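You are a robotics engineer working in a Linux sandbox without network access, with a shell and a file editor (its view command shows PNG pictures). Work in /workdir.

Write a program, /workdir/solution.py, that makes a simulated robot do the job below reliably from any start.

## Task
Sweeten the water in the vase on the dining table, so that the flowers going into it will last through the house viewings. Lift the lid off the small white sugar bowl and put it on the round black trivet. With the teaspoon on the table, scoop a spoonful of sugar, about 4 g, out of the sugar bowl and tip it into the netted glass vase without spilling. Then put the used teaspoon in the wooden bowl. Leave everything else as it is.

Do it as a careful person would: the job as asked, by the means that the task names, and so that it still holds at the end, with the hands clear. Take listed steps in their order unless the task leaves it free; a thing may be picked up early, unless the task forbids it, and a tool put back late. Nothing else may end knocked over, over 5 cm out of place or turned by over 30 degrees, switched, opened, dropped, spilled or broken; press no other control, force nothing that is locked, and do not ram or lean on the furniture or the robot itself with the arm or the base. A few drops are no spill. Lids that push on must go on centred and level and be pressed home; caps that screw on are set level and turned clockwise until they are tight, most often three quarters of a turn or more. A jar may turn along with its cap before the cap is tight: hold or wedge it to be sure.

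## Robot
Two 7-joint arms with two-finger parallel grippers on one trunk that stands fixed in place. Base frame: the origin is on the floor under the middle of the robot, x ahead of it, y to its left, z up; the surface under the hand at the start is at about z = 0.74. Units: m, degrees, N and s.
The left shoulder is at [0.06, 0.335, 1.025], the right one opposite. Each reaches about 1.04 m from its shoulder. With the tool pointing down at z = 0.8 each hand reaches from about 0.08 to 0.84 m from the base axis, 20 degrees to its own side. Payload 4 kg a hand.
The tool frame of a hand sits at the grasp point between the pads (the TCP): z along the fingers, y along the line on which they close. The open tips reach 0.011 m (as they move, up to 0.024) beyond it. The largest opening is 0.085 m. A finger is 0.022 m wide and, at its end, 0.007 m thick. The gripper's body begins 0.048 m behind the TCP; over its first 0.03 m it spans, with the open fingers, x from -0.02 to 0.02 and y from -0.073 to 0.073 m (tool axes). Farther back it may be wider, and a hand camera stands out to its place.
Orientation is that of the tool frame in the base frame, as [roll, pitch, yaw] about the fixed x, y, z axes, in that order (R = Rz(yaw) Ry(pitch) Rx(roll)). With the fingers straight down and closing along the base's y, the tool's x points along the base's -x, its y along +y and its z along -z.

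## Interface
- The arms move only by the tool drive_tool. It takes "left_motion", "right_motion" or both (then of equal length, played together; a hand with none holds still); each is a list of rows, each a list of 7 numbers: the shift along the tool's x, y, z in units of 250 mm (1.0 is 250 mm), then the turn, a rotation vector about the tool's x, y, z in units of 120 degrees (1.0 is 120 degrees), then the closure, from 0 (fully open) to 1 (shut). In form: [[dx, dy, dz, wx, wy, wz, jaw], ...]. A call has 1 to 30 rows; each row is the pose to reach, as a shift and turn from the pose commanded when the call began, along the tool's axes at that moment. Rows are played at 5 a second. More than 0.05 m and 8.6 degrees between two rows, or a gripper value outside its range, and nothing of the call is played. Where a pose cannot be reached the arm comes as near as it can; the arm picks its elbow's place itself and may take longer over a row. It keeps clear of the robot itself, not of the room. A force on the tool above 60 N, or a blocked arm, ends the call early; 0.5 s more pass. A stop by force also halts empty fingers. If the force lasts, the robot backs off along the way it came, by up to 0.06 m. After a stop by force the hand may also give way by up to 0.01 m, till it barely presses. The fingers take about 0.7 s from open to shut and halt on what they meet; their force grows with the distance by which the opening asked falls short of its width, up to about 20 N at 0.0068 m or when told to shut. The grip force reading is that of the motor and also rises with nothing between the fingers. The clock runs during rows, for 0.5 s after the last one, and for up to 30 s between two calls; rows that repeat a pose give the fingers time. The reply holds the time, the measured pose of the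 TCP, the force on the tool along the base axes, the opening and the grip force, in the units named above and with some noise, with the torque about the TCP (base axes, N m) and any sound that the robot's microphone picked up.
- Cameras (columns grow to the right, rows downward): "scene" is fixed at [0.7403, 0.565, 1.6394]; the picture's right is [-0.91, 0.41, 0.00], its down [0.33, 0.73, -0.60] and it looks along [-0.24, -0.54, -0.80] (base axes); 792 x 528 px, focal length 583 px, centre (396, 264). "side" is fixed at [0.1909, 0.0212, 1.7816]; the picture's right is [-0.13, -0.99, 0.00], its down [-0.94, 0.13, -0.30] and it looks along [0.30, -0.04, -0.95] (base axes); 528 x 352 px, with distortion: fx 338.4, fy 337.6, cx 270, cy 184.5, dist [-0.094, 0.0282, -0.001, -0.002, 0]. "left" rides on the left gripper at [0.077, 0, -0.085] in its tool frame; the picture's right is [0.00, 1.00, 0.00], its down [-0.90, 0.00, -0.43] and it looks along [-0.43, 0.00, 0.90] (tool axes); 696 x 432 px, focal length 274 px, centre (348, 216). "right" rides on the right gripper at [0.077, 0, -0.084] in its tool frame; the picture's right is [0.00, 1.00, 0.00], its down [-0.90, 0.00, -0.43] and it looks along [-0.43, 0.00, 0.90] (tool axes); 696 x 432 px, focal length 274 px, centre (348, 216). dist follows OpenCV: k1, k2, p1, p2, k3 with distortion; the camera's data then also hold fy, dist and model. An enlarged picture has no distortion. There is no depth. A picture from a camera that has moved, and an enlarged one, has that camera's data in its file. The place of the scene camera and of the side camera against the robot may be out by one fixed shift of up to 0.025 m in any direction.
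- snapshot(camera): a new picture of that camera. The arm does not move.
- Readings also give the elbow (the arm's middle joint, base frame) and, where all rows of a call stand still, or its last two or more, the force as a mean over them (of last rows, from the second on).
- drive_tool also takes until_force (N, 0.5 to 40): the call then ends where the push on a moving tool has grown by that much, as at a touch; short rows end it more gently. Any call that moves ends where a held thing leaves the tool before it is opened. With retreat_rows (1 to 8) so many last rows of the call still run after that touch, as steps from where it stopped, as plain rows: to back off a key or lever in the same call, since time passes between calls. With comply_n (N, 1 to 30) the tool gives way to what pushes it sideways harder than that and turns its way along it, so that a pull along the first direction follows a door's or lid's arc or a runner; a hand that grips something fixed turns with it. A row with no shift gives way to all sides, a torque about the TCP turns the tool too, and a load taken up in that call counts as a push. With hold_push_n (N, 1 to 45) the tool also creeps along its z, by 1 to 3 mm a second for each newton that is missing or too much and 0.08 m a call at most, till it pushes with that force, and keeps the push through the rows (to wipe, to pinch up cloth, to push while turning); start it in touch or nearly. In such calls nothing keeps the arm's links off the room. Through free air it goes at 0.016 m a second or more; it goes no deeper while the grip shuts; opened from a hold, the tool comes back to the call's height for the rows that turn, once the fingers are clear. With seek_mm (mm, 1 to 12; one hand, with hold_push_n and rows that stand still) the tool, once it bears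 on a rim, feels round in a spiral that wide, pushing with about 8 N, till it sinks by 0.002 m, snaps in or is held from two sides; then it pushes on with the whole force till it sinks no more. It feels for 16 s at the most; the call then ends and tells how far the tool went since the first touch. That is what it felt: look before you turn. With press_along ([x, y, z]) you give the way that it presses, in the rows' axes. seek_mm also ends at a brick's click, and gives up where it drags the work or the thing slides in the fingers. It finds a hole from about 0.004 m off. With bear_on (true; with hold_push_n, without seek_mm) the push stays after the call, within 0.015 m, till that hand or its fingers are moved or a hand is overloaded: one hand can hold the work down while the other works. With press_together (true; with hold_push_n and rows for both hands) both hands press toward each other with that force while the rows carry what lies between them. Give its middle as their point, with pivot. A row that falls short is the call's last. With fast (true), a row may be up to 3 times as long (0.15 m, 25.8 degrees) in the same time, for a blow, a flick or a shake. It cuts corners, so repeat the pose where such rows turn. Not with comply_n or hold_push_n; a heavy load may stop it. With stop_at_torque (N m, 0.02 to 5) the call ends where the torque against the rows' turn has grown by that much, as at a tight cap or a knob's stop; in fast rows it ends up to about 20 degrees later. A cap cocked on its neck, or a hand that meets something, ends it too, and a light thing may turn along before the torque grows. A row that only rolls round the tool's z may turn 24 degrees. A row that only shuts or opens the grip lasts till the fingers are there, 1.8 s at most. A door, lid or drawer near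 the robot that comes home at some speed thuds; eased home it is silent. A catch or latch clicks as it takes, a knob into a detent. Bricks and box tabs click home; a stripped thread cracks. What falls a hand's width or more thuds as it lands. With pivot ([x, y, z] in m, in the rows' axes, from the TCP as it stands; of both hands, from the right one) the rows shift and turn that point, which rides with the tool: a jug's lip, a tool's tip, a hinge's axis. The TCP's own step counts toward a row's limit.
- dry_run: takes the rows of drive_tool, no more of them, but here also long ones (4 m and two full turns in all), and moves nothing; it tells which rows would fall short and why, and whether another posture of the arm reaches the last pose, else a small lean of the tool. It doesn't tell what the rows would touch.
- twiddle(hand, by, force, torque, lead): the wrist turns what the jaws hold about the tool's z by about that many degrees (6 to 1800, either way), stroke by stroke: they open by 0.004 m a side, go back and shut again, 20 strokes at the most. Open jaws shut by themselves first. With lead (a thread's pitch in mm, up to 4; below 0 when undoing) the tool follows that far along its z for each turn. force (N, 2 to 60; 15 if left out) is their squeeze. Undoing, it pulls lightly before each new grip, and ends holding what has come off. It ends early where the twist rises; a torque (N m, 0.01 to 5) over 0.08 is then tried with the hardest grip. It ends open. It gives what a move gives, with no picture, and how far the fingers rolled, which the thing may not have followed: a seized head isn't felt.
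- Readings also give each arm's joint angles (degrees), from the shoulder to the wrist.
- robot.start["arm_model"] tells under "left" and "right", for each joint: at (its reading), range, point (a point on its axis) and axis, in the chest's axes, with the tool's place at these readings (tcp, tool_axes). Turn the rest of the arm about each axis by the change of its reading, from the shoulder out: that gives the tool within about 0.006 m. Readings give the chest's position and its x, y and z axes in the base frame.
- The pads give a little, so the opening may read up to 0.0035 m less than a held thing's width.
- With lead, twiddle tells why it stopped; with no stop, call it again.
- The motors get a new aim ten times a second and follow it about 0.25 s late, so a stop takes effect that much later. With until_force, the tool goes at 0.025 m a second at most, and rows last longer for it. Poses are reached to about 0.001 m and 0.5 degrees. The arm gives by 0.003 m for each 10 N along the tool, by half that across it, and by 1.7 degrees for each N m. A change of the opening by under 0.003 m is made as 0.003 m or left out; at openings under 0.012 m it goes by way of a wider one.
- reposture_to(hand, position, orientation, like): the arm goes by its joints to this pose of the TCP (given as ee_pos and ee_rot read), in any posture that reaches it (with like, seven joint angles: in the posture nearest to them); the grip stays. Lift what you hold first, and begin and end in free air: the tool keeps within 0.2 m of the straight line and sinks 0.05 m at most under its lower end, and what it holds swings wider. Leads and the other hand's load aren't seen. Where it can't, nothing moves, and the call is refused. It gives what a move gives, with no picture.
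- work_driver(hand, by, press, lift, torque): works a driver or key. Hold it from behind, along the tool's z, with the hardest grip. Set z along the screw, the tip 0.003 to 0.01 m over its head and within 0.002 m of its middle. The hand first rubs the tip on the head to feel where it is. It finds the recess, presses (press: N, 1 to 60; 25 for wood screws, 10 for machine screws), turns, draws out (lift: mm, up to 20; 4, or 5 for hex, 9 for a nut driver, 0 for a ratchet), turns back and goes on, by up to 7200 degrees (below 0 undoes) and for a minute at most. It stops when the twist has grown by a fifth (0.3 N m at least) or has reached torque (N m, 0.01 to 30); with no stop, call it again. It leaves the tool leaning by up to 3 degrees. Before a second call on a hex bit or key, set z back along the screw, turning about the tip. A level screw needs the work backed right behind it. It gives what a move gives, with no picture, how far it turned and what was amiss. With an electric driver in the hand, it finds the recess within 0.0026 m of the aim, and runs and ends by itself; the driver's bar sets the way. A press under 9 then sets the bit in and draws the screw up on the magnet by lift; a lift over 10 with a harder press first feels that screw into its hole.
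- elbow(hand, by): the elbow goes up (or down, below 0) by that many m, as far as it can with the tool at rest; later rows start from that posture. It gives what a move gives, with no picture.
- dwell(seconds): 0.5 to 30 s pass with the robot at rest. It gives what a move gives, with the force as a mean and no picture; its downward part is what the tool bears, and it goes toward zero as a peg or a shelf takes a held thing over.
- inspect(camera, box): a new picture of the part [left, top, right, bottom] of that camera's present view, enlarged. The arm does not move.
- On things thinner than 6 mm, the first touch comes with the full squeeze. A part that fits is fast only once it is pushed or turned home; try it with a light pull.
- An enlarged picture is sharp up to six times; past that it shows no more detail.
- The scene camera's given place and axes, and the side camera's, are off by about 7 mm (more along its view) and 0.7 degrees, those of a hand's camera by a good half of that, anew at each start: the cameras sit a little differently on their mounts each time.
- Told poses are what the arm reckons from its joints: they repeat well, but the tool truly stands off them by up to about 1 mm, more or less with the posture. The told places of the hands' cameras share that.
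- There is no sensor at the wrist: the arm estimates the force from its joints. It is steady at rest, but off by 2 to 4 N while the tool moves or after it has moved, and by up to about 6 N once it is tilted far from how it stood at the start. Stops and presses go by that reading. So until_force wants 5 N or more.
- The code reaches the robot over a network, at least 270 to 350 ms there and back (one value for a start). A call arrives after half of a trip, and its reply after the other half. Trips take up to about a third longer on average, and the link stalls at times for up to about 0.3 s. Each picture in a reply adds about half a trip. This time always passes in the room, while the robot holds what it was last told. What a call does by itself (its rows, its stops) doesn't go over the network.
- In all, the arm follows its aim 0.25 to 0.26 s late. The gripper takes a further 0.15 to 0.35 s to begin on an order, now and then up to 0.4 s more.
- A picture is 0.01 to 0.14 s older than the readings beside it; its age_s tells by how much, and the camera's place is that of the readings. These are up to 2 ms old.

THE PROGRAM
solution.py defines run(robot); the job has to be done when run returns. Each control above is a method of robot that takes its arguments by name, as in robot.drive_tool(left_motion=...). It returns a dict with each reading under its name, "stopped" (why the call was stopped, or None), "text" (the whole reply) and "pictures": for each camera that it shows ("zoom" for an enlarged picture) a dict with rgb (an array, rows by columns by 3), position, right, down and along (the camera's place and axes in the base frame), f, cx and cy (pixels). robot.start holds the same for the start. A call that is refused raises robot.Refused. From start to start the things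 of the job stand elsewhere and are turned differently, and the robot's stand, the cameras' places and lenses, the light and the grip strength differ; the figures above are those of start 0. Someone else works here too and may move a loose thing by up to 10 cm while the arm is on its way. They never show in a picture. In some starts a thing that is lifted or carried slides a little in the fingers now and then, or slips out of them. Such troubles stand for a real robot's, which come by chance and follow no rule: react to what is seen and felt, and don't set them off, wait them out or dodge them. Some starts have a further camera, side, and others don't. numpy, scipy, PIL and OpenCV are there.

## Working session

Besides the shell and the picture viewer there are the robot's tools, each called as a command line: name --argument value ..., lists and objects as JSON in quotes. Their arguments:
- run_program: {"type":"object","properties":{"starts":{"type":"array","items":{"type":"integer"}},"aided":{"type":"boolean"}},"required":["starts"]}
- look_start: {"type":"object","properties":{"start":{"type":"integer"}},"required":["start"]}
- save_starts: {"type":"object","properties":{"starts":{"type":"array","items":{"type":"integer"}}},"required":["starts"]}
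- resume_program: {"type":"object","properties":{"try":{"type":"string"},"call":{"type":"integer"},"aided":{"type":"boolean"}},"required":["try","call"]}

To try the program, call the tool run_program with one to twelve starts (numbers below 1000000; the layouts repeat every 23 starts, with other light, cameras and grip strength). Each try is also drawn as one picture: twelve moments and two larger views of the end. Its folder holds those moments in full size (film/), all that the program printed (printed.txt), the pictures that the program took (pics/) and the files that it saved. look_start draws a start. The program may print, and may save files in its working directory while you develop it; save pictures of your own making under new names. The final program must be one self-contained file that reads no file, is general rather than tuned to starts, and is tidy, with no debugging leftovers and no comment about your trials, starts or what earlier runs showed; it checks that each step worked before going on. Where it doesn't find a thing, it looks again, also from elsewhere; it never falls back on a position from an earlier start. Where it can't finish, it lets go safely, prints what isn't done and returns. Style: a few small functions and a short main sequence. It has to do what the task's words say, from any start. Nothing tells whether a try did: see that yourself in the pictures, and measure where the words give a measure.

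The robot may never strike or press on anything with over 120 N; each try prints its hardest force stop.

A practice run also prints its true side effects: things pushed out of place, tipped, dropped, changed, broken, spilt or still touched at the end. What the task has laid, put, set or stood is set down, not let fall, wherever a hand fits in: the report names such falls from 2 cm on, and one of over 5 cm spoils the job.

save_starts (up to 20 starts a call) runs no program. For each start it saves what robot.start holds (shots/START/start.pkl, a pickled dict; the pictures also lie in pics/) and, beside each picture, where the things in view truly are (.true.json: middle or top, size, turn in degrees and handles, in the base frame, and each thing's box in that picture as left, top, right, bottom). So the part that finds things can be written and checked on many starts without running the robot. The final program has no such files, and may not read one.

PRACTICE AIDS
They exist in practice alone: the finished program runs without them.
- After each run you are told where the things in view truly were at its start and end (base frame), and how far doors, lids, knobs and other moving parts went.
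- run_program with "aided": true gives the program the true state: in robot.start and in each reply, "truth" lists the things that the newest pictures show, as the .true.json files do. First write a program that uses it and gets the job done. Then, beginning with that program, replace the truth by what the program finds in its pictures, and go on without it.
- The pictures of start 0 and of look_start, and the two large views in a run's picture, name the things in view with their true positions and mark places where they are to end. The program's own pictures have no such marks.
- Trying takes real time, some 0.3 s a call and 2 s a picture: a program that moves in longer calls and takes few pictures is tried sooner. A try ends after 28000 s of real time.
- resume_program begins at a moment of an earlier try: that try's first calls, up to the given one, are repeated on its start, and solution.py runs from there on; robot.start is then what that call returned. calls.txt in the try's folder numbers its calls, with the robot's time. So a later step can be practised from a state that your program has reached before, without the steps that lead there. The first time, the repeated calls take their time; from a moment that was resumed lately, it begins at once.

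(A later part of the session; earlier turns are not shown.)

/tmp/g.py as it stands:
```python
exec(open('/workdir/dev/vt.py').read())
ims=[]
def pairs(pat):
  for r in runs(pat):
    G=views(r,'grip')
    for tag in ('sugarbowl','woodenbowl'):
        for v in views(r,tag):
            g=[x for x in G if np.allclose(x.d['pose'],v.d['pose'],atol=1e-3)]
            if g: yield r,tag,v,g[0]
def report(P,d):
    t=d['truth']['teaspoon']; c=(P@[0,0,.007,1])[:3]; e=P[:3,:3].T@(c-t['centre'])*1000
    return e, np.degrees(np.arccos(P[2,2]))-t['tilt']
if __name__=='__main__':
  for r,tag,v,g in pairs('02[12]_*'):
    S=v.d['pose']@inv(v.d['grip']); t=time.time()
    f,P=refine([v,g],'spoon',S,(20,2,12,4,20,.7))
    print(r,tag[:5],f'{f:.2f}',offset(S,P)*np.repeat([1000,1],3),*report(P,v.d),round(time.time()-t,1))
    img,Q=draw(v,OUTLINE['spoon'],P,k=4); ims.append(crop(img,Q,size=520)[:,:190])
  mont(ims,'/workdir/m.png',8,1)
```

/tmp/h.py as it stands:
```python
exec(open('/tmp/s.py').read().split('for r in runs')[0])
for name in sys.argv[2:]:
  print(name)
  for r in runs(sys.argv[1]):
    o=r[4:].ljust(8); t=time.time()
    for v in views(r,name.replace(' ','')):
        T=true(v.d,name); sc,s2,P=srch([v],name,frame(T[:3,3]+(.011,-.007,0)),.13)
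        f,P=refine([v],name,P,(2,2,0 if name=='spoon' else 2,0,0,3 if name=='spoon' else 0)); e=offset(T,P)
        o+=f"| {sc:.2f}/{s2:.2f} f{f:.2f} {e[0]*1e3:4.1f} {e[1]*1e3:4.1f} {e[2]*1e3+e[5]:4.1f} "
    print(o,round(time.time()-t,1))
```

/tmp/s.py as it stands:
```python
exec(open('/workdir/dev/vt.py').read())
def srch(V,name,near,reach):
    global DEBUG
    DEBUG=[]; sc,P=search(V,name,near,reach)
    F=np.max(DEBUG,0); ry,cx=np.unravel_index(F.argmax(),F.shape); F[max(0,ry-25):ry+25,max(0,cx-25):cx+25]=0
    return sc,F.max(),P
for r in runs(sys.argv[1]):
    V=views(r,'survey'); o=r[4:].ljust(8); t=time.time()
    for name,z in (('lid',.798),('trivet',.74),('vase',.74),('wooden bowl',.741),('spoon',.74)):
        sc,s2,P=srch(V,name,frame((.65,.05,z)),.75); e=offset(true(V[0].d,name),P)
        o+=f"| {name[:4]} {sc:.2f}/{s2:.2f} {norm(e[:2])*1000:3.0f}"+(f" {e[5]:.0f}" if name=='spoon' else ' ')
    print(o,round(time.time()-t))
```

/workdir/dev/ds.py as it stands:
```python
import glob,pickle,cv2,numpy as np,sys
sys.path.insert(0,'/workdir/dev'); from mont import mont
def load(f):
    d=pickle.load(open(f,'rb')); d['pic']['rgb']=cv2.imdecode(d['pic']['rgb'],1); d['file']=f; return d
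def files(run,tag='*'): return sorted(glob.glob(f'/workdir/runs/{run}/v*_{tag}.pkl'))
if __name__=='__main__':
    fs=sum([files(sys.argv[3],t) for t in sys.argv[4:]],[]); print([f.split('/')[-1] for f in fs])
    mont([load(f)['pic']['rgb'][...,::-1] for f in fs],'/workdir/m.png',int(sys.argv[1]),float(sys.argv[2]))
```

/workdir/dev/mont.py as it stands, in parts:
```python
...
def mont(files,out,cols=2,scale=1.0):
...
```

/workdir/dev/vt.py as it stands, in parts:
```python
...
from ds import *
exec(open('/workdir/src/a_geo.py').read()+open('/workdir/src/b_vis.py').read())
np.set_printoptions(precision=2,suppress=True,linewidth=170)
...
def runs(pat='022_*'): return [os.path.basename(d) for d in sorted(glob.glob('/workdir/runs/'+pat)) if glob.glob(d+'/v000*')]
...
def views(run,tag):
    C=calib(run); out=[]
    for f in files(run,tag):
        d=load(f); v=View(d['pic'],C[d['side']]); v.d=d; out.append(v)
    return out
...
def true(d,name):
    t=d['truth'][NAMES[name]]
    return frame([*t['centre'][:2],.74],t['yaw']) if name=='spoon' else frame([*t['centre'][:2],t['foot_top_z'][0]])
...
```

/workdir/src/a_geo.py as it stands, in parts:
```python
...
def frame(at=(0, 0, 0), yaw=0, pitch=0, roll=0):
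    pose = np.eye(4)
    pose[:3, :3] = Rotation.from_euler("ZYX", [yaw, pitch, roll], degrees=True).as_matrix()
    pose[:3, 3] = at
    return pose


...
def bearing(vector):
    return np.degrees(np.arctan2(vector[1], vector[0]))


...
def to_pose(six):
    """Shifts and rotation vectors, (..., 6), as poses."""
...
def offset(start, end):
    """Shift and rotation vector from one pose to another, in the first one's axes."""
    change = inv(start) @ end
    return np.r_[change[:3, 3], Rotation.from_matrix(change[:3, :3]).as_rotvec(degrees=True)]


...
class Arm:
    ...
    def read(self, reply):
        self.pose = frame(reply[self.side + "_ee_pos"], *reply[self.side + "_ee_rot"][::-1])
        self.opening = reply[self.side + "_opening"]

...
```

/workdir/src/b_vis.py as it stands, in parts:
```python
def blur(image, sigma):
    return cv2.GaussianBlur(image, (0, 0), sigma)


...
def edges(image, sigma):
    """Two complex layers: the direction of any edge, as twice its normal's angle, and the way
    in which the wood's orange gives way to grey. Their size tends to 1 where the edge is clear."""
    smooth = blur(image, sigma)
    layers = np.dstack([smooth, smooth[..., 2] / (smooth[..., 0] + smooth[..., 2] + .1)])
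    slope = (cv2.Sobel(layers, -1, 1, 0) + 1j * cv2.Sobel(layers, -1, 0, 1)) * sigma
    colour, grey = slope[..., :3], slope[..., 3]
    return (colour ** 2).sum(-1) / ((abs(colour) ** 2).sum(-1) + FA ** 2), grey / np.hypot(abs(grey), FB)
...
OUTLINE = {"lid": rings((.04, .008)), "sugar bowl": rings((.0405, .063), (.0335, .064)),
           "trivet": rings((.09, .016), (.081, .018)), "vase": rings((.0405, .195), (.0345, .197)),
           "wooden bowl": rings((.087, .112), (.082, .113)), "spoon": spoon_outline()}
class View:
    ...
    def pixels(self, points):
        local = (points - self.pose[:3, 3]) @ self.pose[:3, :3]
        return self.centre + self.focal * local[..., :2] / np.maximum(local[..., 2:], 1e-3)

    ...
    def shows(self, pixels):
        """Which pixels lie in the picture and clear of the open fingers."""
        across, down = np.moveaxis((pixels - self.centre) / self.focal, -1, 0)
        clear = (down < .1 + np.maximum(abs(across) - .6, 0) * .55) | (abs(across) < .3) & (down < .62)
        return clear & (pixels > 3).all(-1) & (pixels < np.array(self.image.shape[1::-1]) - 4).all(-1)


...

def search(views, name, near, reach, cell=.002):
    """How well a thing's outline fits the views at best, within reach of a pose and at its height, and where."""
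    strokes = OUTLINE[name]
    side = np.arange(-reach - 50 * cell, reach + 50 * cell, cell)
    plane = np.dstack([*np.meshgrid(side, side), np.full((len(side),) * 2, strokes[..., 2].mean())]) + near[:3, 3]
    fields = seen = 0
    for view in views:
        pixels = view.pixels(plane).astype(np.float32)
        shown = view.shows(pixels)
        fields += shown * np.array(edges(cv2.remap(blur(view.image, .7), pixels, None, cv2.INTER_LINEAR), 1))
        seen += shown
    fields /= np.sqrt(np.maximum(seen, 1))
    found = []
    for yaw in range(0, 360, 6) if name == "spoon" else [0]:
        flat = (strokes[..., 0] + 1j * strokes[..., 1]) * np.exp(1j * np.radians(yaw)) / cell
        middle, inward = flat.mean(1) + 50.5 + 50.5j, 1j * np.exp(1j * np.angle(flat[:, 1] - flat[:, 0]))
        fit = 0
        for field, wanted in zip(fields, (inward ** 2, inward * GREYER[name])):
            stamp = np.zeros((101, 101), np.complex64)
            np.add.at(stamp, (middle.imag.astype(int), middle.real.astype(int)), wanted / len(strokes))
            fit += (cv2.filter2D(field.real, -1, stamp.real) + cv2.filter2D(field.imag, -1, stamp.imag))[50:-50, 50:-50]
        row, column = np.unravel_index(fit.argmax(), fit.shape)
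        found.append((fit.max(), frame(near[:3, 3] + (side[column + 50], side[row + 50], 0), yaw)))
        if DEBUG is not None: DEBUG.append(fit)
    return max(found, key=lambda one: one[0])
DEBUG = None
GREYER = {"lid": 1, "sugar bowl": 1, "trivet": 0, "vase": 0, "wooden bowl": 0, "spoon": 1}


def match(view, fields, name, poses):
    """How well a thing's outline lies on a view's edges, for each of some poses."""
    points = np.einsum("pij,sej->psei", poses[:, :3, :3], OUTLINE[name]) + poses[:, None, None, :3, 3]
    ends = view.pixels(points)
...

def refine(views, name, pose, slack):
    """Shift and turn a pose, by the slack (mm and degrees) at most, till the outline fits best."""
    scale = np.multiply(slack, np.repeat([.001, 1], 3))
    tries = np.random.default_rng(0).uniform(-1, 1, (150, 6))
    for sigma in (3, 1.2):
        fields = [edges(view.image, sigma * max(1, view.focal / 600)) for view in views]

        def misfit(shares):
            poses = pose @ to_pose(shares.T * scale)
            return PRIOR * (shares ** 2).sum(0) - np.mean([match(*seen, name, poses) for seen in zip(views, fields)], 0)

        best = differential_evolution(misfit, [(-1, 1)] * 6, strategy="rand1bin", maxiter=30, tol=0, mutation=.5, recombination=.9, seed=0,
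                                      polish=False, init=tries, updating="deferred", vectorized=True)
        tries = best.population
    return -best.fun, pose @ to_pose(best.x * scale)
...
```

```bash
cd /workdir && python3 - <<'E'
s=open('/workdir/src/b_vis.py').read()
i=s.index('def refine(')
s=s[:i]+'''def refine(views, name, pose, slack, pivot=np.eye(4)):
    """Shift and turn a pose at a pivot on it, by the slack (mm and degrees) at most, till the outline fits best."""
    def moved(shares):
        return pose @ pivot @ inv(to_pose(shares.T * slack * np.repeat([.001, 1], 3))) @ inv(pivot)

    def misfit(shares):
        return PRIOR * (shares ** 2).sum(0) - np.mean([match(*seen, name, moved(shares)) for seen in zip(views, fields)], 0)

    tries = np.random.default_rng(0).uniform(-1, 1, (150, 6))
    for sigma in (3, 1.2):
        fields = [edges(view.image, sigma * max(1, view.focal / 600)) for view in views]
        best = differential_evolution(misfit, [(-1, 1)] * 6, strategy="rand1bin", maxiter=30, tol=0, mutation=.5, recombination=.9,
                                      seed=0, polish=False, init=tries, updating="deferred", vectorized=True)
        tries = best.population
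    return -best.fun, moved(best.x)
PRIOR = .02
'''
open('/workdir/src/b_vis.py','w').write(s)
E
cat > /tmp/g3.py <<'E'
__name__='x'; exec(open('/tmp/g.py').read())
def tp(d):
    t=d['truth']['teaspoon']; S=d['pose']@inv(d['grip'])
    return frame(t['centre'],bearing(S[:3,0]),t['tilt'])@frame((0,0,-.007))
G=frame((-.025,0,.005),0,-11)
for sl in eval(sys.argv[1]):
  E=[]
  for r,tag,v,g in pairs('02[12]_*'):
    S=v.d['pose']@inv(v.d['grip']); f,P=refine([v,g],'spoon',S,sl,G); T=tp(v.d); tip=frame((.07,0,.009))
    e=offset(T@tip,P@tip)*np.repeat([1000,1],3); E.append(e)
    if len(sys.argv)>2: print(r,tag[:5],f'{f:.2f}',offset(P@G,S@G)*np.repeat([1000,1],3),e)
  print(sl,np.mean(E,0),np.std(E,0),np.abs(E).max(0))
E
python3 /tmp/g3.py '[(22,2,1.5,4,25,.7)]' v; python3 /tmp/g3.py '[(22,2,.5,4,25,.7),(22,2,3,4,25,.7)]'
```

```text
021_start21 sugar 0.91 [-1.14  0.57 -0.92 -0.31 -0.28  0.07] [ 1.2  -1.38 -0.33  0.13  0.58 -0.01]
021_start21 woode 1.21 [-0.56 -0.51 -0.37 -1.05  0.24  0.51] [ 1.11  0.19  1.13  1.13 -0.24 -0.3 ]
021_start4 sugar 0.99 [-0.24 -0.73 -1.    3.1   0.14  0.6 ] [ 0.83  0.6   1.71 -2.84 -0.04 -1.18]
021_start4 woode 1.10 [-0.04  0.85 -0.33  1.89  0.33  0.38] [-0.6  -1.42 -0.7  -1.78 -0.43 -0.73]
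021_start6 sugar 0.84 [-0.78  1.2  -0.98  3.45 -0.55  0.19] [ 0.57 -1.2   0.89 -3.34 -0.15 -0.87]
022_start0 sugar 0.73 [  7.3   -0.51  -0.8   -0.5  -10.2   -0.08] [-0.23  0.94  0.94  0.81  0.3   0.28]
022_start0 woode 1.15 [11.29 -0.65 -0.13  0.87 -6.05  0.5 ] [ 0.33  0.16  0.19 -0.95 -0.05 -0.72]
022_start13 sugar 0.95 [-1.11 -0.49 -0.27  1.44 -0.24  0.68] [ 1.35 -1.32 -0.61 -1.19 -0.05 -0.95]
022_start13 woode 1.17 [-0.02 -1.04 -0.18  0.99 -0.31  0.33] [ 1.04  0.55 -0.73 -0.91  0.41 -0.52]
022_start15 sugar 0.90 [ 2.85  1.28 -0.28  0.18 -5.89 -0.55] [ 0.14 -0.64  0.49 -0.67  0.19  0.45]
022_start15 woode 0.95 [ 15.18   0.55  -0.59   0.09 -12.57  -0.1 ] [-1.65 -0.01  1.37 -0.23 -0.33  0.04]
022_start19 sugar 0.94 [-1.01 -1.07 -0.24  1.72 -0.84  0.12] [ 1.83  0.42 -0.31 -1.4   0.94 -0.44]
022_start19 woode 1.19 [-0.32 -1.35 -0.13  0.6  -0.35  0.05] [ 0.35  0.71 -0.26 -0.22  0.15 -0.16]
022_start2 sugar 0.99 [ 0.01 -1.03 -0.24  0.63  0.14  0.36] [ 0.27  0.02  0.07 -0.55 -0.24 -0.47]
022_start2 woode 1.21 [ 0.16 -0.75  0.24 -0.6   0.11  0.53] [ 1.03  0.01 -0.34  0.57 -0.11 -0.41]
022_start20 sugar 0.77 [ 0.18 -0.52  0.4  -0.02 -4.57 -0.08] [ 2.19 -0.16 -1.05 -0.    0.47  0.08]
022_start20 woode 1.04 [ 7.58 -0.7  -0.01  0.27 -7.41 -0.3 ] [ 0.02  0.92  0.25 -0.33  0.31  0.22]
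022_start6 sugar 0.98 [-0.63 -0.53 -0.47  1.86 -0.43  0.51] [ 0.57 -0.47  0.51 -1.54  0.23 -0.86]
022_start6 woode 1.26 [-0.65  0.77  0.06  1.29  6.59 -0.59] [ 0.35  0.15  0.52 -1.36 -0.79  0.41]
022_start9 sugar 0.94 [ 3.5   0.5  -0.85 -0.22 -3.59  0.08] [ 0.06 -0.72 -0.68  0.41  0.49 -0.02]
022_start9 woode 1.11 [12.57  0.44 -0.59 -0.68 -7.82  0.18] [-1.06 -0.32 -0.76  0.7   0.82 -0.  ]
(22, 2, 1.5, 4, 25, 0.7) [ 0.46 -0.14  0.11 -0.65  0.12 -0.29] [0.88 0.73 0.77 1.13 0.41 0.46] [2.19 1.42 1.71 3.34 0.94 1.18]
(22, 2, 0.5, 4, 25, 0.7) [ 0.54 -0.15  0.08 -0.7  -0.05 -0.3 ] [0.86 0.72 0.7  1.09 0.42 0.46] [1.94 1.43 1.58 3.21 0.91 1.13]
(22, 2, 3, 4, 25, 0.7) [ 0.26 -0.15  0.22 -0.53  0.35 -0.3 ] [0.82 0.72 0.75 1.2  0.55 0.47] [1.77 1.43 2.15 3.17 1.39 1.22]
```

```bash
cd /workdir
python3 - <<'E'
s=open('/workdir/src/b_vis.py').read()
i=s.index('    found = []'); j=s.index('DEBUG = None')
s=s[:i]+'''
    def fit(part, yaw):
        flat = (part[..., 0] + 1j * part[..., 1]) * np.exp(1j * np.radians(yaw)) / cell
        middle, inward = flat.mean(1) + 50.5 + 50.5j, 1j * np.exp(1j * np.angle(flat[:, 1] - flat[:, 0]))
        stamps = np.zeros((101, 101, 2), np.complex64)
        np.add.at(stamps, (middle.imag.astype(int), middle.real.astype(int)), np.c_[inward ** 2, inward * GREYER[name]] / len(part))
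        stamps = stamps.view(np.float32).transpose(2, 0, 1)
        return sum(cv2.filter2D(layer, -1, stamp) for layer, stamp in zip(layers, stamps))[50:-50, 50:-50]

    layers = [part(field) for field in fields for part in (np.real, np.imag)]
    found = []
    for yaw in range(0, 360, 6) if name == "spoon" else [0]:
        weakest = np.min([fit(part, yaw) for part in np.split(strokes, PARTS if name == "spoon" else 1)], 0)
        row, column = np.unravel_index(weakest.argmax(), weakest.shape)
        found.append((weakest.max(), frame(near[:3, 3] + (side[column + 50], side[row + 50], 0), yaw)))
        if DEBUG is not None: DEBUG.append(weakest)
    return max(found, key=lambda one: one[0])
PARTS=2
'''+s[j:]
open('/workdir/src/b_vis.py','w').write(s)
E
cat > /tmp/s2.py <<'E'
exec(open('/tmp/s.py').read().split('for r in runs')[0])
PARTS=int(sys.argv[2])
for r in runs(sys.argv[1]):
    V=views(r,'survey'); o=r[4:].ljust(8); t=time.time(); T=true(V[0].d,'spoon')
    sc,s2,P=srch(V,'spoon',frame((.6,true(V[0].d,'lid')[1,3]-.15,.74)),.45); e=offset(T,P)
    o+=f"| {sc:.2f}/{s2:.2f} {norm(e[:2])*1000:3.0f} {e[5]:.0f} seen {sum(v.shows(v.pixels(T[:3,3])) for v in V)}"
    print(o,round(time.time()-t))
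E
(python3 /tmp/s2.py '02[12]_*' 2 > /tmp/o2 &  python3 /tmp/s2.py '02[12]_*' 4 > /tmp/o4; wait); paste /tmp/o2 /tmp/o4
```

```text
start21 | 2.31/1.43   1 -2 seen 4 8	start21 | 2.16/1.04   2 -2 seen 4 15
start4  | 1.32/0.99   4 -2 seen 1 8	start4  | 1.30/0.82   4 -2 seen 1 16
start6  | 2.00/1.55   2 -2 seen 2 8	start6  | 1.84/1.00   0 -2 seen 2 16
start0  | 2.01/1.40   1 -1 seen 2 8	start0  | 1.96/1.03   1 -1 seen 2 15
start13 | 1.74/1.23   1 2 seen 2 8	start13 | 1.48/0.90   6 2 seen 2 15
start15 | 2.36/1.22   1 0 seen 3 8	start15 | 2.06/0.89   4 0 seen 3 15
start19 | 2.51/1.24   1 0 seen 3 8	start19 | 2.41/1.05   1 0 seen 3 16
start2  | 1.27/1.26   3 2 seen 1 8	start2  | 1.22/0.97   3 2 seen 1 16
start20 | 1.59/0.98   6 4 seen 1 8	start20 | 1.47/0.84   5 4 seen 1 17
start6  | 2.13/1.44   2 -2 seen 2 8	start6  | 1.86/1.03   0 -2 seen 2 17
start9  | 1.84/1.28   1 -0 seen 2 8	start9  | 1.76/0.94   5 -0 seen 2 17
```

```bash
cd /workdir && sed -i 's|    fields /= np.sqrt(np.maximum(seen, 1))|    fields /= np.maximum(seen, 1) ** POW|; s|^PARTS=2|PARTS=2; POW=.5|' src/b_vis.py && cat > /tmp/s2.py <<'E'
exec(open('/workdir/dev/vt.py').read())
PARTS=int(sys.argv[2]); POW=float(sys.argv[3])
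for r in runs(sys.argv[1]):
    V=views(r,'survey'); o=r[4:].ljust(8); t=time.time(); T=true(V[0].d,'spoon'); L=true(V[0].d,'lid'); near=frame((.6,L[1,3]-.15,.74))
    DEBUG=[]; sc,P=search(V,'spoon',near,.45); e=offset(T,P)
    F=np.max(DEBUG,0); ry,cx=np.unravel_index(F.argmax(),F.shape); F[max(0,ry-25):ry+25,max(0,cx-25):cx+25]=0; ry,cx=np.unravel_index(F.argmax(),F.shape)
    q=near[:3,3]+(cx*.002-.45,ry*.002-.45,0)
    o+=f"| {sc:.2f}/{F.max():.2f} {norm(e[:2])*1000:3.0f} seen {sum(v.shows(v.pixels(T[:3,3])) for v in V)} 2nd {(q-L[:3,3])[:2]} {sum(v.shows(v.pixels(q)) for v in V)}"
    print(o)
E
(python3 /tmp/s2.py '02[12]_*' 2 1 > /tmp/o2 &  python3 /tmp/s2.py '02[12]_*' 2 .75 > /tmp/o4; wait); paste /tmp/o2 /tmp/o4
```

```text
start21 | 1.28/0.77   1 seen 4 2nd [-0.01  0.25] 3	start21 | 1.72/1.05   1 seen 4 2nd [-0.01  0.25] 3
start4  | 1.32/0.70   4 seen 1 2nd [0.03 0.28] 2	start4  | 1.32/0.83   4 seen 1 2nd [0.03 0.28] 2
start6  | 1.41/0.83   2 seen 2 2nd [-0.01  0.29] 3	start6  | 1.68/1.13   2 seen 2 2nd [-0.01  0.25] 4
start0  | 1.42/0.78   1 seen 2 2nd [-0.03  0.25] 3	start0  | 1.69/1.02   1 seen 2 2nd [0.05 0.26] 3
start13 | 1.32/0.74   1 seen 2 2nd [-0.01  0.25] 3	start13 | 1.51/0.96   1 seen 2 2nd [-0.01  0.25] 3
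start15 | 1.36/0.73   1 seen 3 2nd [-0.01  0.25] 3	start15 | 1.79/0.94   1 seen 3 2nd [-0.01  0.25] 3
start19 | 1.45/0.72   1 seen 3 2nd [-0.01  0.29] 3	start19 | 1.91/0.95   1 seen 3 2nd [-0.01  0.29] 3
start2  | 1.27/0.73   3 seen 1 2nd [-0.01  0.25] 3	start2  | 1.27/0.96   3 seen 1 2nd [-0.01  0.25] 3
start20 | 1.35/0.75   6 seen 1 2nd [0.09 0.26] 1	start20 | 1.46/0.82   6 seen 1 2nd [0.03 0.26] 2
start6  | 1.50/0.78   2 seen 2 2nd [0.03 0.28] 4	start6  | 1.79/1.06   2 seen 2 2nd [0.03 0.28] 4
start9  | 1.30/0.74   1 seen 2 2nd [0.03 0.25] 3	start9  | 1.54/0.98   1 seen 2 2nd [0.03 0.25] 3
```

```bash
cd /workdir && python3 - <<'E'
s=open('/workdir/src/b_vis.py').read()
i=s.index('def search('); j=s.index('DEBUG = None')
s=s[:i]+'''def search(views, name, near, reach, cell=.002):
    """How well a thing's outline fits the views at best, within reach of a pose and at its height, and where."""
    strokes, count = OUTLINE[name], int(2 * reach / cell)
    side = np.arange(-50, count + 50) * cell - reach
    plane = np.dstack([*np.meshgrid(side, side), np.full((len(side),) * 2, strokes[..., 2].mean())]) + near[:3, 3]
    fields = seen = 0
    for view in views:
        pixels = view.pixels(plane).astype(np.float32)
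        shown = view.shows(pixels)
        fields += shown * np.array(edges(cv2.remap(blur(view.image, .7), pixels, None, cv2.INTER_LINEAR), 1))
        seen += shown
    direction, grey = (fields / np.maximum(seen, 1) ** POW).astype(np.complex64)

    def fit(part, yaw):
        flat = (part[..., 0] + 1j * part[..., 1]) * np.exp(1j * np.radians(yaw)) / cell
        total = 0
        for middle, inward in zip(flat.mean(1) + 50.5 + 50.5j, 1j * np.sign(flat[:, 1] - flat[:, 0])):
            window = np.s_[int(middle.imag):int(middle.imag) + count, int(middle.real):int(middle.real) + count]
            total += direction[window] * complex(inward ** -2) + grey[window] * complex(GREYER[name] / inward)
        return total.real / len(part)

    # Each quarter of the spoon has to fit, so that no mere edge or bar passes for it.
    yaws, parts = (range(0, 360, 6), np.split(strokes, PARTS)) if name == "spoon" else ([0], [strokes])
    found = []
    for yaw in yaws:
        weakest = np.min([fit(part, yaw) for part in parts], 0)
        row, column = np.unravel_index(weakest.argmax(), weakest.shape)
        found.append((weakest.max(), frame(near[:3, 3] + (side[column + 50], side[row + 50], 0), yaw)))
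        if DEBUG is not None: DEBUG.append(weakest)
    return max(found, key=lambda one: one[0])
PARTS=4; POW=1
'''+s[j:]
open('/workdir/src/b_vis.py','w').write(s)
E
(python3 /tmp/s.py '02[12]_*' > /tmp/o2 &  python3 /tmp/h.py '022_*' lid trivet 'sugar bowl' vase 'wooden bowl' spoon > /tmp/o4; wait); cat /tmp/o2 /tmp/o4
```

```text
start21 | lid 1.50/0.66   2 | triv 0.59/0.22   0 | vase 0.63/0.34   2 | wood 0.70/0.32   1 | spoo 1.15/0.71   2 -2 12
start4  | lid 1.45/0.58   0 | triv 0.58/0.23   2 | vase 0.60/0.39   1 | wood 0.60/0.28   6 | spoo 1.30/0.63   4 -2 11
start6  | lid 1.50/0.72   2 | triv 0.63/0.28   0 | vase 0.68/0.35   2 | wood 0.70/0.38   2 | spoo 1.30/0.76   0 -2 12
start0  | lid 1.31/0.72   2 | triv 0.63/0.31   0 | vase 0.83/0.43   1 | wood 0.75/0.31   4 | spoo 1.39/0.78   1 -1 13
start13 | lid 1.37/0.94   3 | triv 0.63/0.29   2 | vase 0.69/0.39   1 | wood 0.69/0.28   2 | spoo 1.24/0.59   1 2 13
start15 | lid 1.38/0.76   2 | triv 0.62/0.34   0 | vase 0.75/0.39   4 | wood 0.74/0.33   4 | spoo 1.19/0.88   4 0 11
start19 | lid 1.24/0.78   2 | triv 0.61/0.26   3 | vase 0.85/0.33   2 | wood 0.71/0.33   2 | spoo 1.39/0.83   1 0 13
start2  | lid 1.27/0.71   0 | triv 0.59/0.32   2 | vase 0.71/0.46   2 | wood 0.72/0.34   2 | spoo 1.22/0.86   3 2 13
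start20 | lid 1.64/0.91   0 | triv 0.56/0.26   2 | vase 0.63/0.29   4 | wood 0.57/0.31   1 | spoo 1.30/0.53   6 4 12
start6  | lid 1.42/0.69   0 | triv 0.64/0.29   0 | vase 0.85/0.49   2 | wood 0.69/0.29   2 | spoo 1.32/0.78   0 -2 10
start9  | lid 1.07/0.88   3 | triv 0.63/0.31   2 | vase 0.76/0.33   1 | wood 0.71/0.37   4 | spoo 1.25/0.81   5 -0 10
lid
start0  | 1.71/0.75 f1.70  0.4 -0.6  0.6 | 1.80/0.62 f1.72 -0.1  0.5  0.1  1.2
start13 | 1.74/0.48 f1.54  0.3  0.4 -1.3 | 1.79/0.62 f1.66  0.4 -0.9 -0.3  1.2
start15 | 1.74/0.41 f1.67  0.5 -0.8 -0.7 | 1.73/0.60 f1.69 -0.5 -0.8 -0.1  1.1
start19 | 1.67/0.52 f1.54  2.4 -1.1 -0.0 | 1.73/0.51 f1.57  2.4 -0.3 -0.2  1.1
start2  | 1.69/0.43 f1.66  0.1  0.5 -0.3 | 1.67/0.61 f1.58 -0.4  0.1  0.2  1.0
start20 | 1.71/0.46 f1.63  1.0  0.0 -0.3 | 1.74/0.53 f1.65  1.4 -0.5  0.0  1.0
start6  | 1.70/0.58 f1.62  0.3 -0.5 -0.1 | 1.75/0.61 f1.73  0.4  0.2  0.2  1.0
start9  | 1.71/0.66 f1.67 -0.9 -1.1 -0.4 | 1.81/0.62 f1.70 -0.4 -0.3 -0.0  1.0
trivet
start0  | 0.37/0.14 f0.51  1.1 -0.2  0.8  0.9
start13 | 0.41/0.14 f0.51  0.9 -1.0 -0.1  0.9
start15 | 0.40/0.14 f0.50  0.0 -0.9  0.6  0.9
start19 | 0.41/0.14 f0.52  2.9 -0.9  0.6  0.8
start2  | 0.40/0.13 f0.47 -0.7  0.0  0.2  0.9
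start20 | 0.32/0.11 f0.46  1.7 -0.5  0.5  0.9
start6  | 0.36/0.14 f0.52  0.8  0.0  0.7  0.9
start9  | 0.39/0.13 f0.49 -0.7 -1.0  0.6  0.9
sugar bowl
start0  | 0.60/0.38 f0.56 -0.3  1.0 -0.4  0.9
start13 | 0.69/0.42 f0.63  0.5  0.1 -0.3  0.9
start15 | 0.61/0.28 f0.50  1.6  1.0 -0.5  0.9
start19 | 0.68/0.47 f0.60  1.5 -0.1 -0.5  0.9
start2  | 0.75/0.24 f0.68  1.1 -0.6 -1.3  0.9
start20 | 0.67/0.40 f0.54  1.7 -1.1 -0.2  0.9
start6  | 0.71/0.58 f0.68  0.1  0.5  0.7  0.9
start9  | 0.63/0.39 f0.56  1.0 -0.4 -0.3  0.9
vase
start0  | 0.74/0.26 f0.72  1.9  2.0  0.1  0.9
start13 | 0.51/0.30 f0.48 -3.4 -2.6 -0.1  0.9
start15 | 0.70/0.26 f0.67  0.2 -1.4  1.0  0.9
start19 | 0.58/0.28 f0.57  2.5  2.4  0.2  0.9
start2  | 0.61/0.24 f0.56 -2.3 -1.8 -0.8  0.9
start20 | 0.72/0.27 f0.72  0.3 -1.0  0.3  0.9
start6  | 0.61/0.24 f0.54 -0.5 -0.2  0.8  0.9
start9  | 0.73/0.25 f0.67  2.9 -0.6  0.1  0.9
wooden bowl
start0  | 0.48/0.18 f0.47 -0.7  1.2  0.6  0.9
start13 | 0.49/0.14 f0.51  0.6 -0.8  0.2  0.9
start15 | 0.56/0.17 f0.42 -1.8  0.4 -0.1  0.8
start19 | 0.49/0.17 f0.51 -0.9  0.8  0.6  0.8
start2  | 0.51/0.21 f0.55 -1.0 -0.3  0.5  0.9
start20 | 0.42/0.13 f0.48  0.1 -0.6  1.3  0.8
start6  | 0.48/0.21 f0.40 -3.1 -1.0  0.7  0.9
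start9  | 0.49/0.18 f0.48  0.1 -2.2  0.9  0.9
spoon
start0  | 1.41/0.33 f1.59 -0.7  0.6  0.0 | 1.45/0.29 f1.60 -0.6 -0.0 -0.0  1.5
start13 | 1.23/0.27 f1.61 -0.3 -0.2  0.5 | 1.41/0.20 f1.53  0.9 -1.0  0.5  1.5
start15 | 1.31/0.43 f1.58 -0.1  0.5  0.3 | 1.09/0.36 f1.43 -0.9 -0.8 -0.3  1.5
start19 | 1.40/0.27 f1.65  0.8 -1.0  0.3 | 1.45/0.29 f1.46  2.7  0.2  0.0  1.5
start2  | 1.37/0.37 f1.65  0.1 -0.1  0.3 | 1.50/0.20 f1.61  0.3 -0.2 -0.3  1.6
start20 | 1.53/0.34 f1.59  0.2 -0.5 -0.5 | 1.42/0.36 f1.33  1.1 -0.6 -1.5  1.6
start6  | 1.20/0.32 f1.42  1.1 -0.2 -0.4 | 1.29/0.28 f1.57 -0.3 -0.0 -0.5  1.6
start9  | 1.10/0.38 f1.50  1.1  0.8  0.2 | 1.54/0.35 f1.64 -0.3 -0.4 -0.1  1.6
```

```bash
cd /workdir && cat > /tmp/f.py <<'E'
exec(open('/workdir/dev/vt.py').read())
ims=[]
G=frame((-.025,0,.005),0,-11)
for r in runs('02[12]_*'):
    for v in views(r,'fill')+views(r,'grip')[-2:-1]:
        S=v.d['pose']@inv(v.d['grip']); f,P=refine([v],'spoon',S,(22,2,1,2,25,.7),G)
        x,y=np.mgrid[-1:1:140j,-1:1:100j]; pts=np.dstack([.047+.022*x,.014*y,.01+0*x])@P[:3,:3].T+P[:3,3]
        patch=cv2.remap(v.image,v.pixels(pts).astype(np.float32),None,cv2.INTER_LINEAR); g=patch.mean(2); inside=x*x+y*y<.8
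        gx,gy=np.gradient(blur(g,1)); a,b,c=blur(gx*gx,5),blur(gy*gy,5),blur(gx*gy,5)
        lo=np.sqrt((a+b)/2-np.hypot((a-b)/2,c))/blur(g,5); 
        t=v.d['truth']['teaspoon']; e=P[:3,:3].T@((P@[0,0,.007,1])[:3]-t['centre'])*1000
        print(r,v.d['tag'],f'{f:.2f}',e,np.percentile(lo[inside],[10,25,50,75,90])*100,(lo[inside]>.015).mean().round(2))
        ims.append(np.hstack([patch[::-1,:,::-1]*255,np.dstack([np.clip(lo*inside*5000,0,255)[::-1]]*3)]).astype(np.uint8))
mont(ims,'/workdir/m.png',6,1.3)
E
python3 /tmp/f.py
```

```text
021_start21 fill 0.69 [ 0.6  -0.39 -0.7 ] [6.5  7.2  7.91 8.63 9.38] 1.0
021_start21 fill 0.62 [ 4.55 -0.58 -0.07] [0.34 0.47 0.8  1.97 3.71] 0.32
021_start21 grip 0.97 [ 2.85 -1.36 -0.48] [1.37 1.93 2.84 4.1  5.68] 0.87
021_start4 fill 0.64 [2.12 1.46 0.6 ] [5.69 6.31 7.1  8.14 9.5 ] 1.0
021_start4 fill 0.61 [0.21 1.6  0.75] [0.42 0.63 1.22 2.57 4.71] 0.42
021_start4 grip 0.98 [3.33 1.84 0.68] [1.31 1.94 3.06 4.7  6.96] 0.85
021_start6 grip 1.08 [ 1.16 -0.95 -0.04] [1.05 1.78 3.03 4.8  6.7 ] 0.81
022_start0 fill 0.41 [10.12  0.11 -0.11] [4.45 4.9  5.7  6.55 7.45] 1.0
022_start0 fill 0.49 [1.54 0.5  0.47] [0.35 0.52 0.78 1.94 3.99] 0.31
022_start0 grip 0.71 [1.56 0.71 0.4 ] [1.65 2.46 3.39 4.39 5.96] 0.92
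022_start13 fill 0.74 [ 1.89 -1.24 -0.29] [6.15 6.95 7.87 8.86 9.68] 1.0
022_start13 fill 0.70 [ 1.4  -1.35 -1.13] [0.35 0.5  0.91 2.36 4.2 ] 0.37
022_start13 grip 0.87 [ 1.58 -0.23 -1.01] [1.12 1.78 2.92 4.14 5.59] 0.81
022_start15 fill 0.60 [ 1.01 -1.43  0.31] [5.73 6.34 7.2  8.03 8.76] 1.0
022_start15 fill 0.46 [ 2.63 -0.8   0.17] [0.35 0.55 1.   2.06 4.42] 0.35
022_start15 grip 0.88 [ 0.62 -0.91  0.2 ] [1.79 2.3  3.31 4.75 5.96] 0.95
022_start19 fill 0.75 [ 1.43  0.62 -0.65] [5.89 6.53 7.28 8.22 9.19] 1.0
022_start19 fill 0.78 [0.19 0.63 0.33] [0.42 0.55 1.01 2.17 3.42] 0.36
022_start19 grip 0.85 [2.87 0.65 0.45] [1.49 2.45 3.47 4.64 7.18] 0.9
022_start2 fill 0.77 [ 0.29 -0.02 -0.65] [5.51 6.27 7.   7.63 8.41] 1.0
022_start2 fill 0.72 [ 0.03 -0.86 -0.58] [0.41 0.6  1.1  2.51 4.33] 0.41
022_start2 grip 0.91 [ 1.02  0.01 -0.52] [1.1  1.76 2.82 4.08 6.38] 0.8
022_start20 fill 0.57 [ 0.93 -0.43  0.29] [5.73 6.31 7.5  8.61 9.59] 1.0
022_start20 fill 0.55 [ 4.29 -0.69 -0.08] [0.42 0.55 0.92 1.74 3.73] 0.3
022_start20 grip 0.84 [ 1.94 -0.24 -0.21] [1.34 1.86 2.68 4.23 5.74] 0.86
022_start6 fill 0.84 [ 0.86  0.36 -0.78] [5.51 6.35 7.37 8.49 9.31] 1.0
022_start6 fill 0.75 [ 0.19  0.19 -0.98] [0.39 0.62 1.04 1.93 3.11] 0.35
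022_start6 grip 0.95 [0.99 0.51 0.34] [1.28 1.97 3.07 4.75 6.77] 0.86
022_start9 fill 0.54 [ 1.93 -1.13 -0.13] [4.41 4.97 5.62 6.28 6.8 ] 1.0
022_start9 fill 0.53 [ 1.75 -1.12  0.49] [0.36 0.51 0.97 2.16 3.76] 0.36
022_start9 grip 0.88 [ 0.72 -0.72 -0.96] [1.29 1.96 2.84 4.35 5.96] 0.86
```

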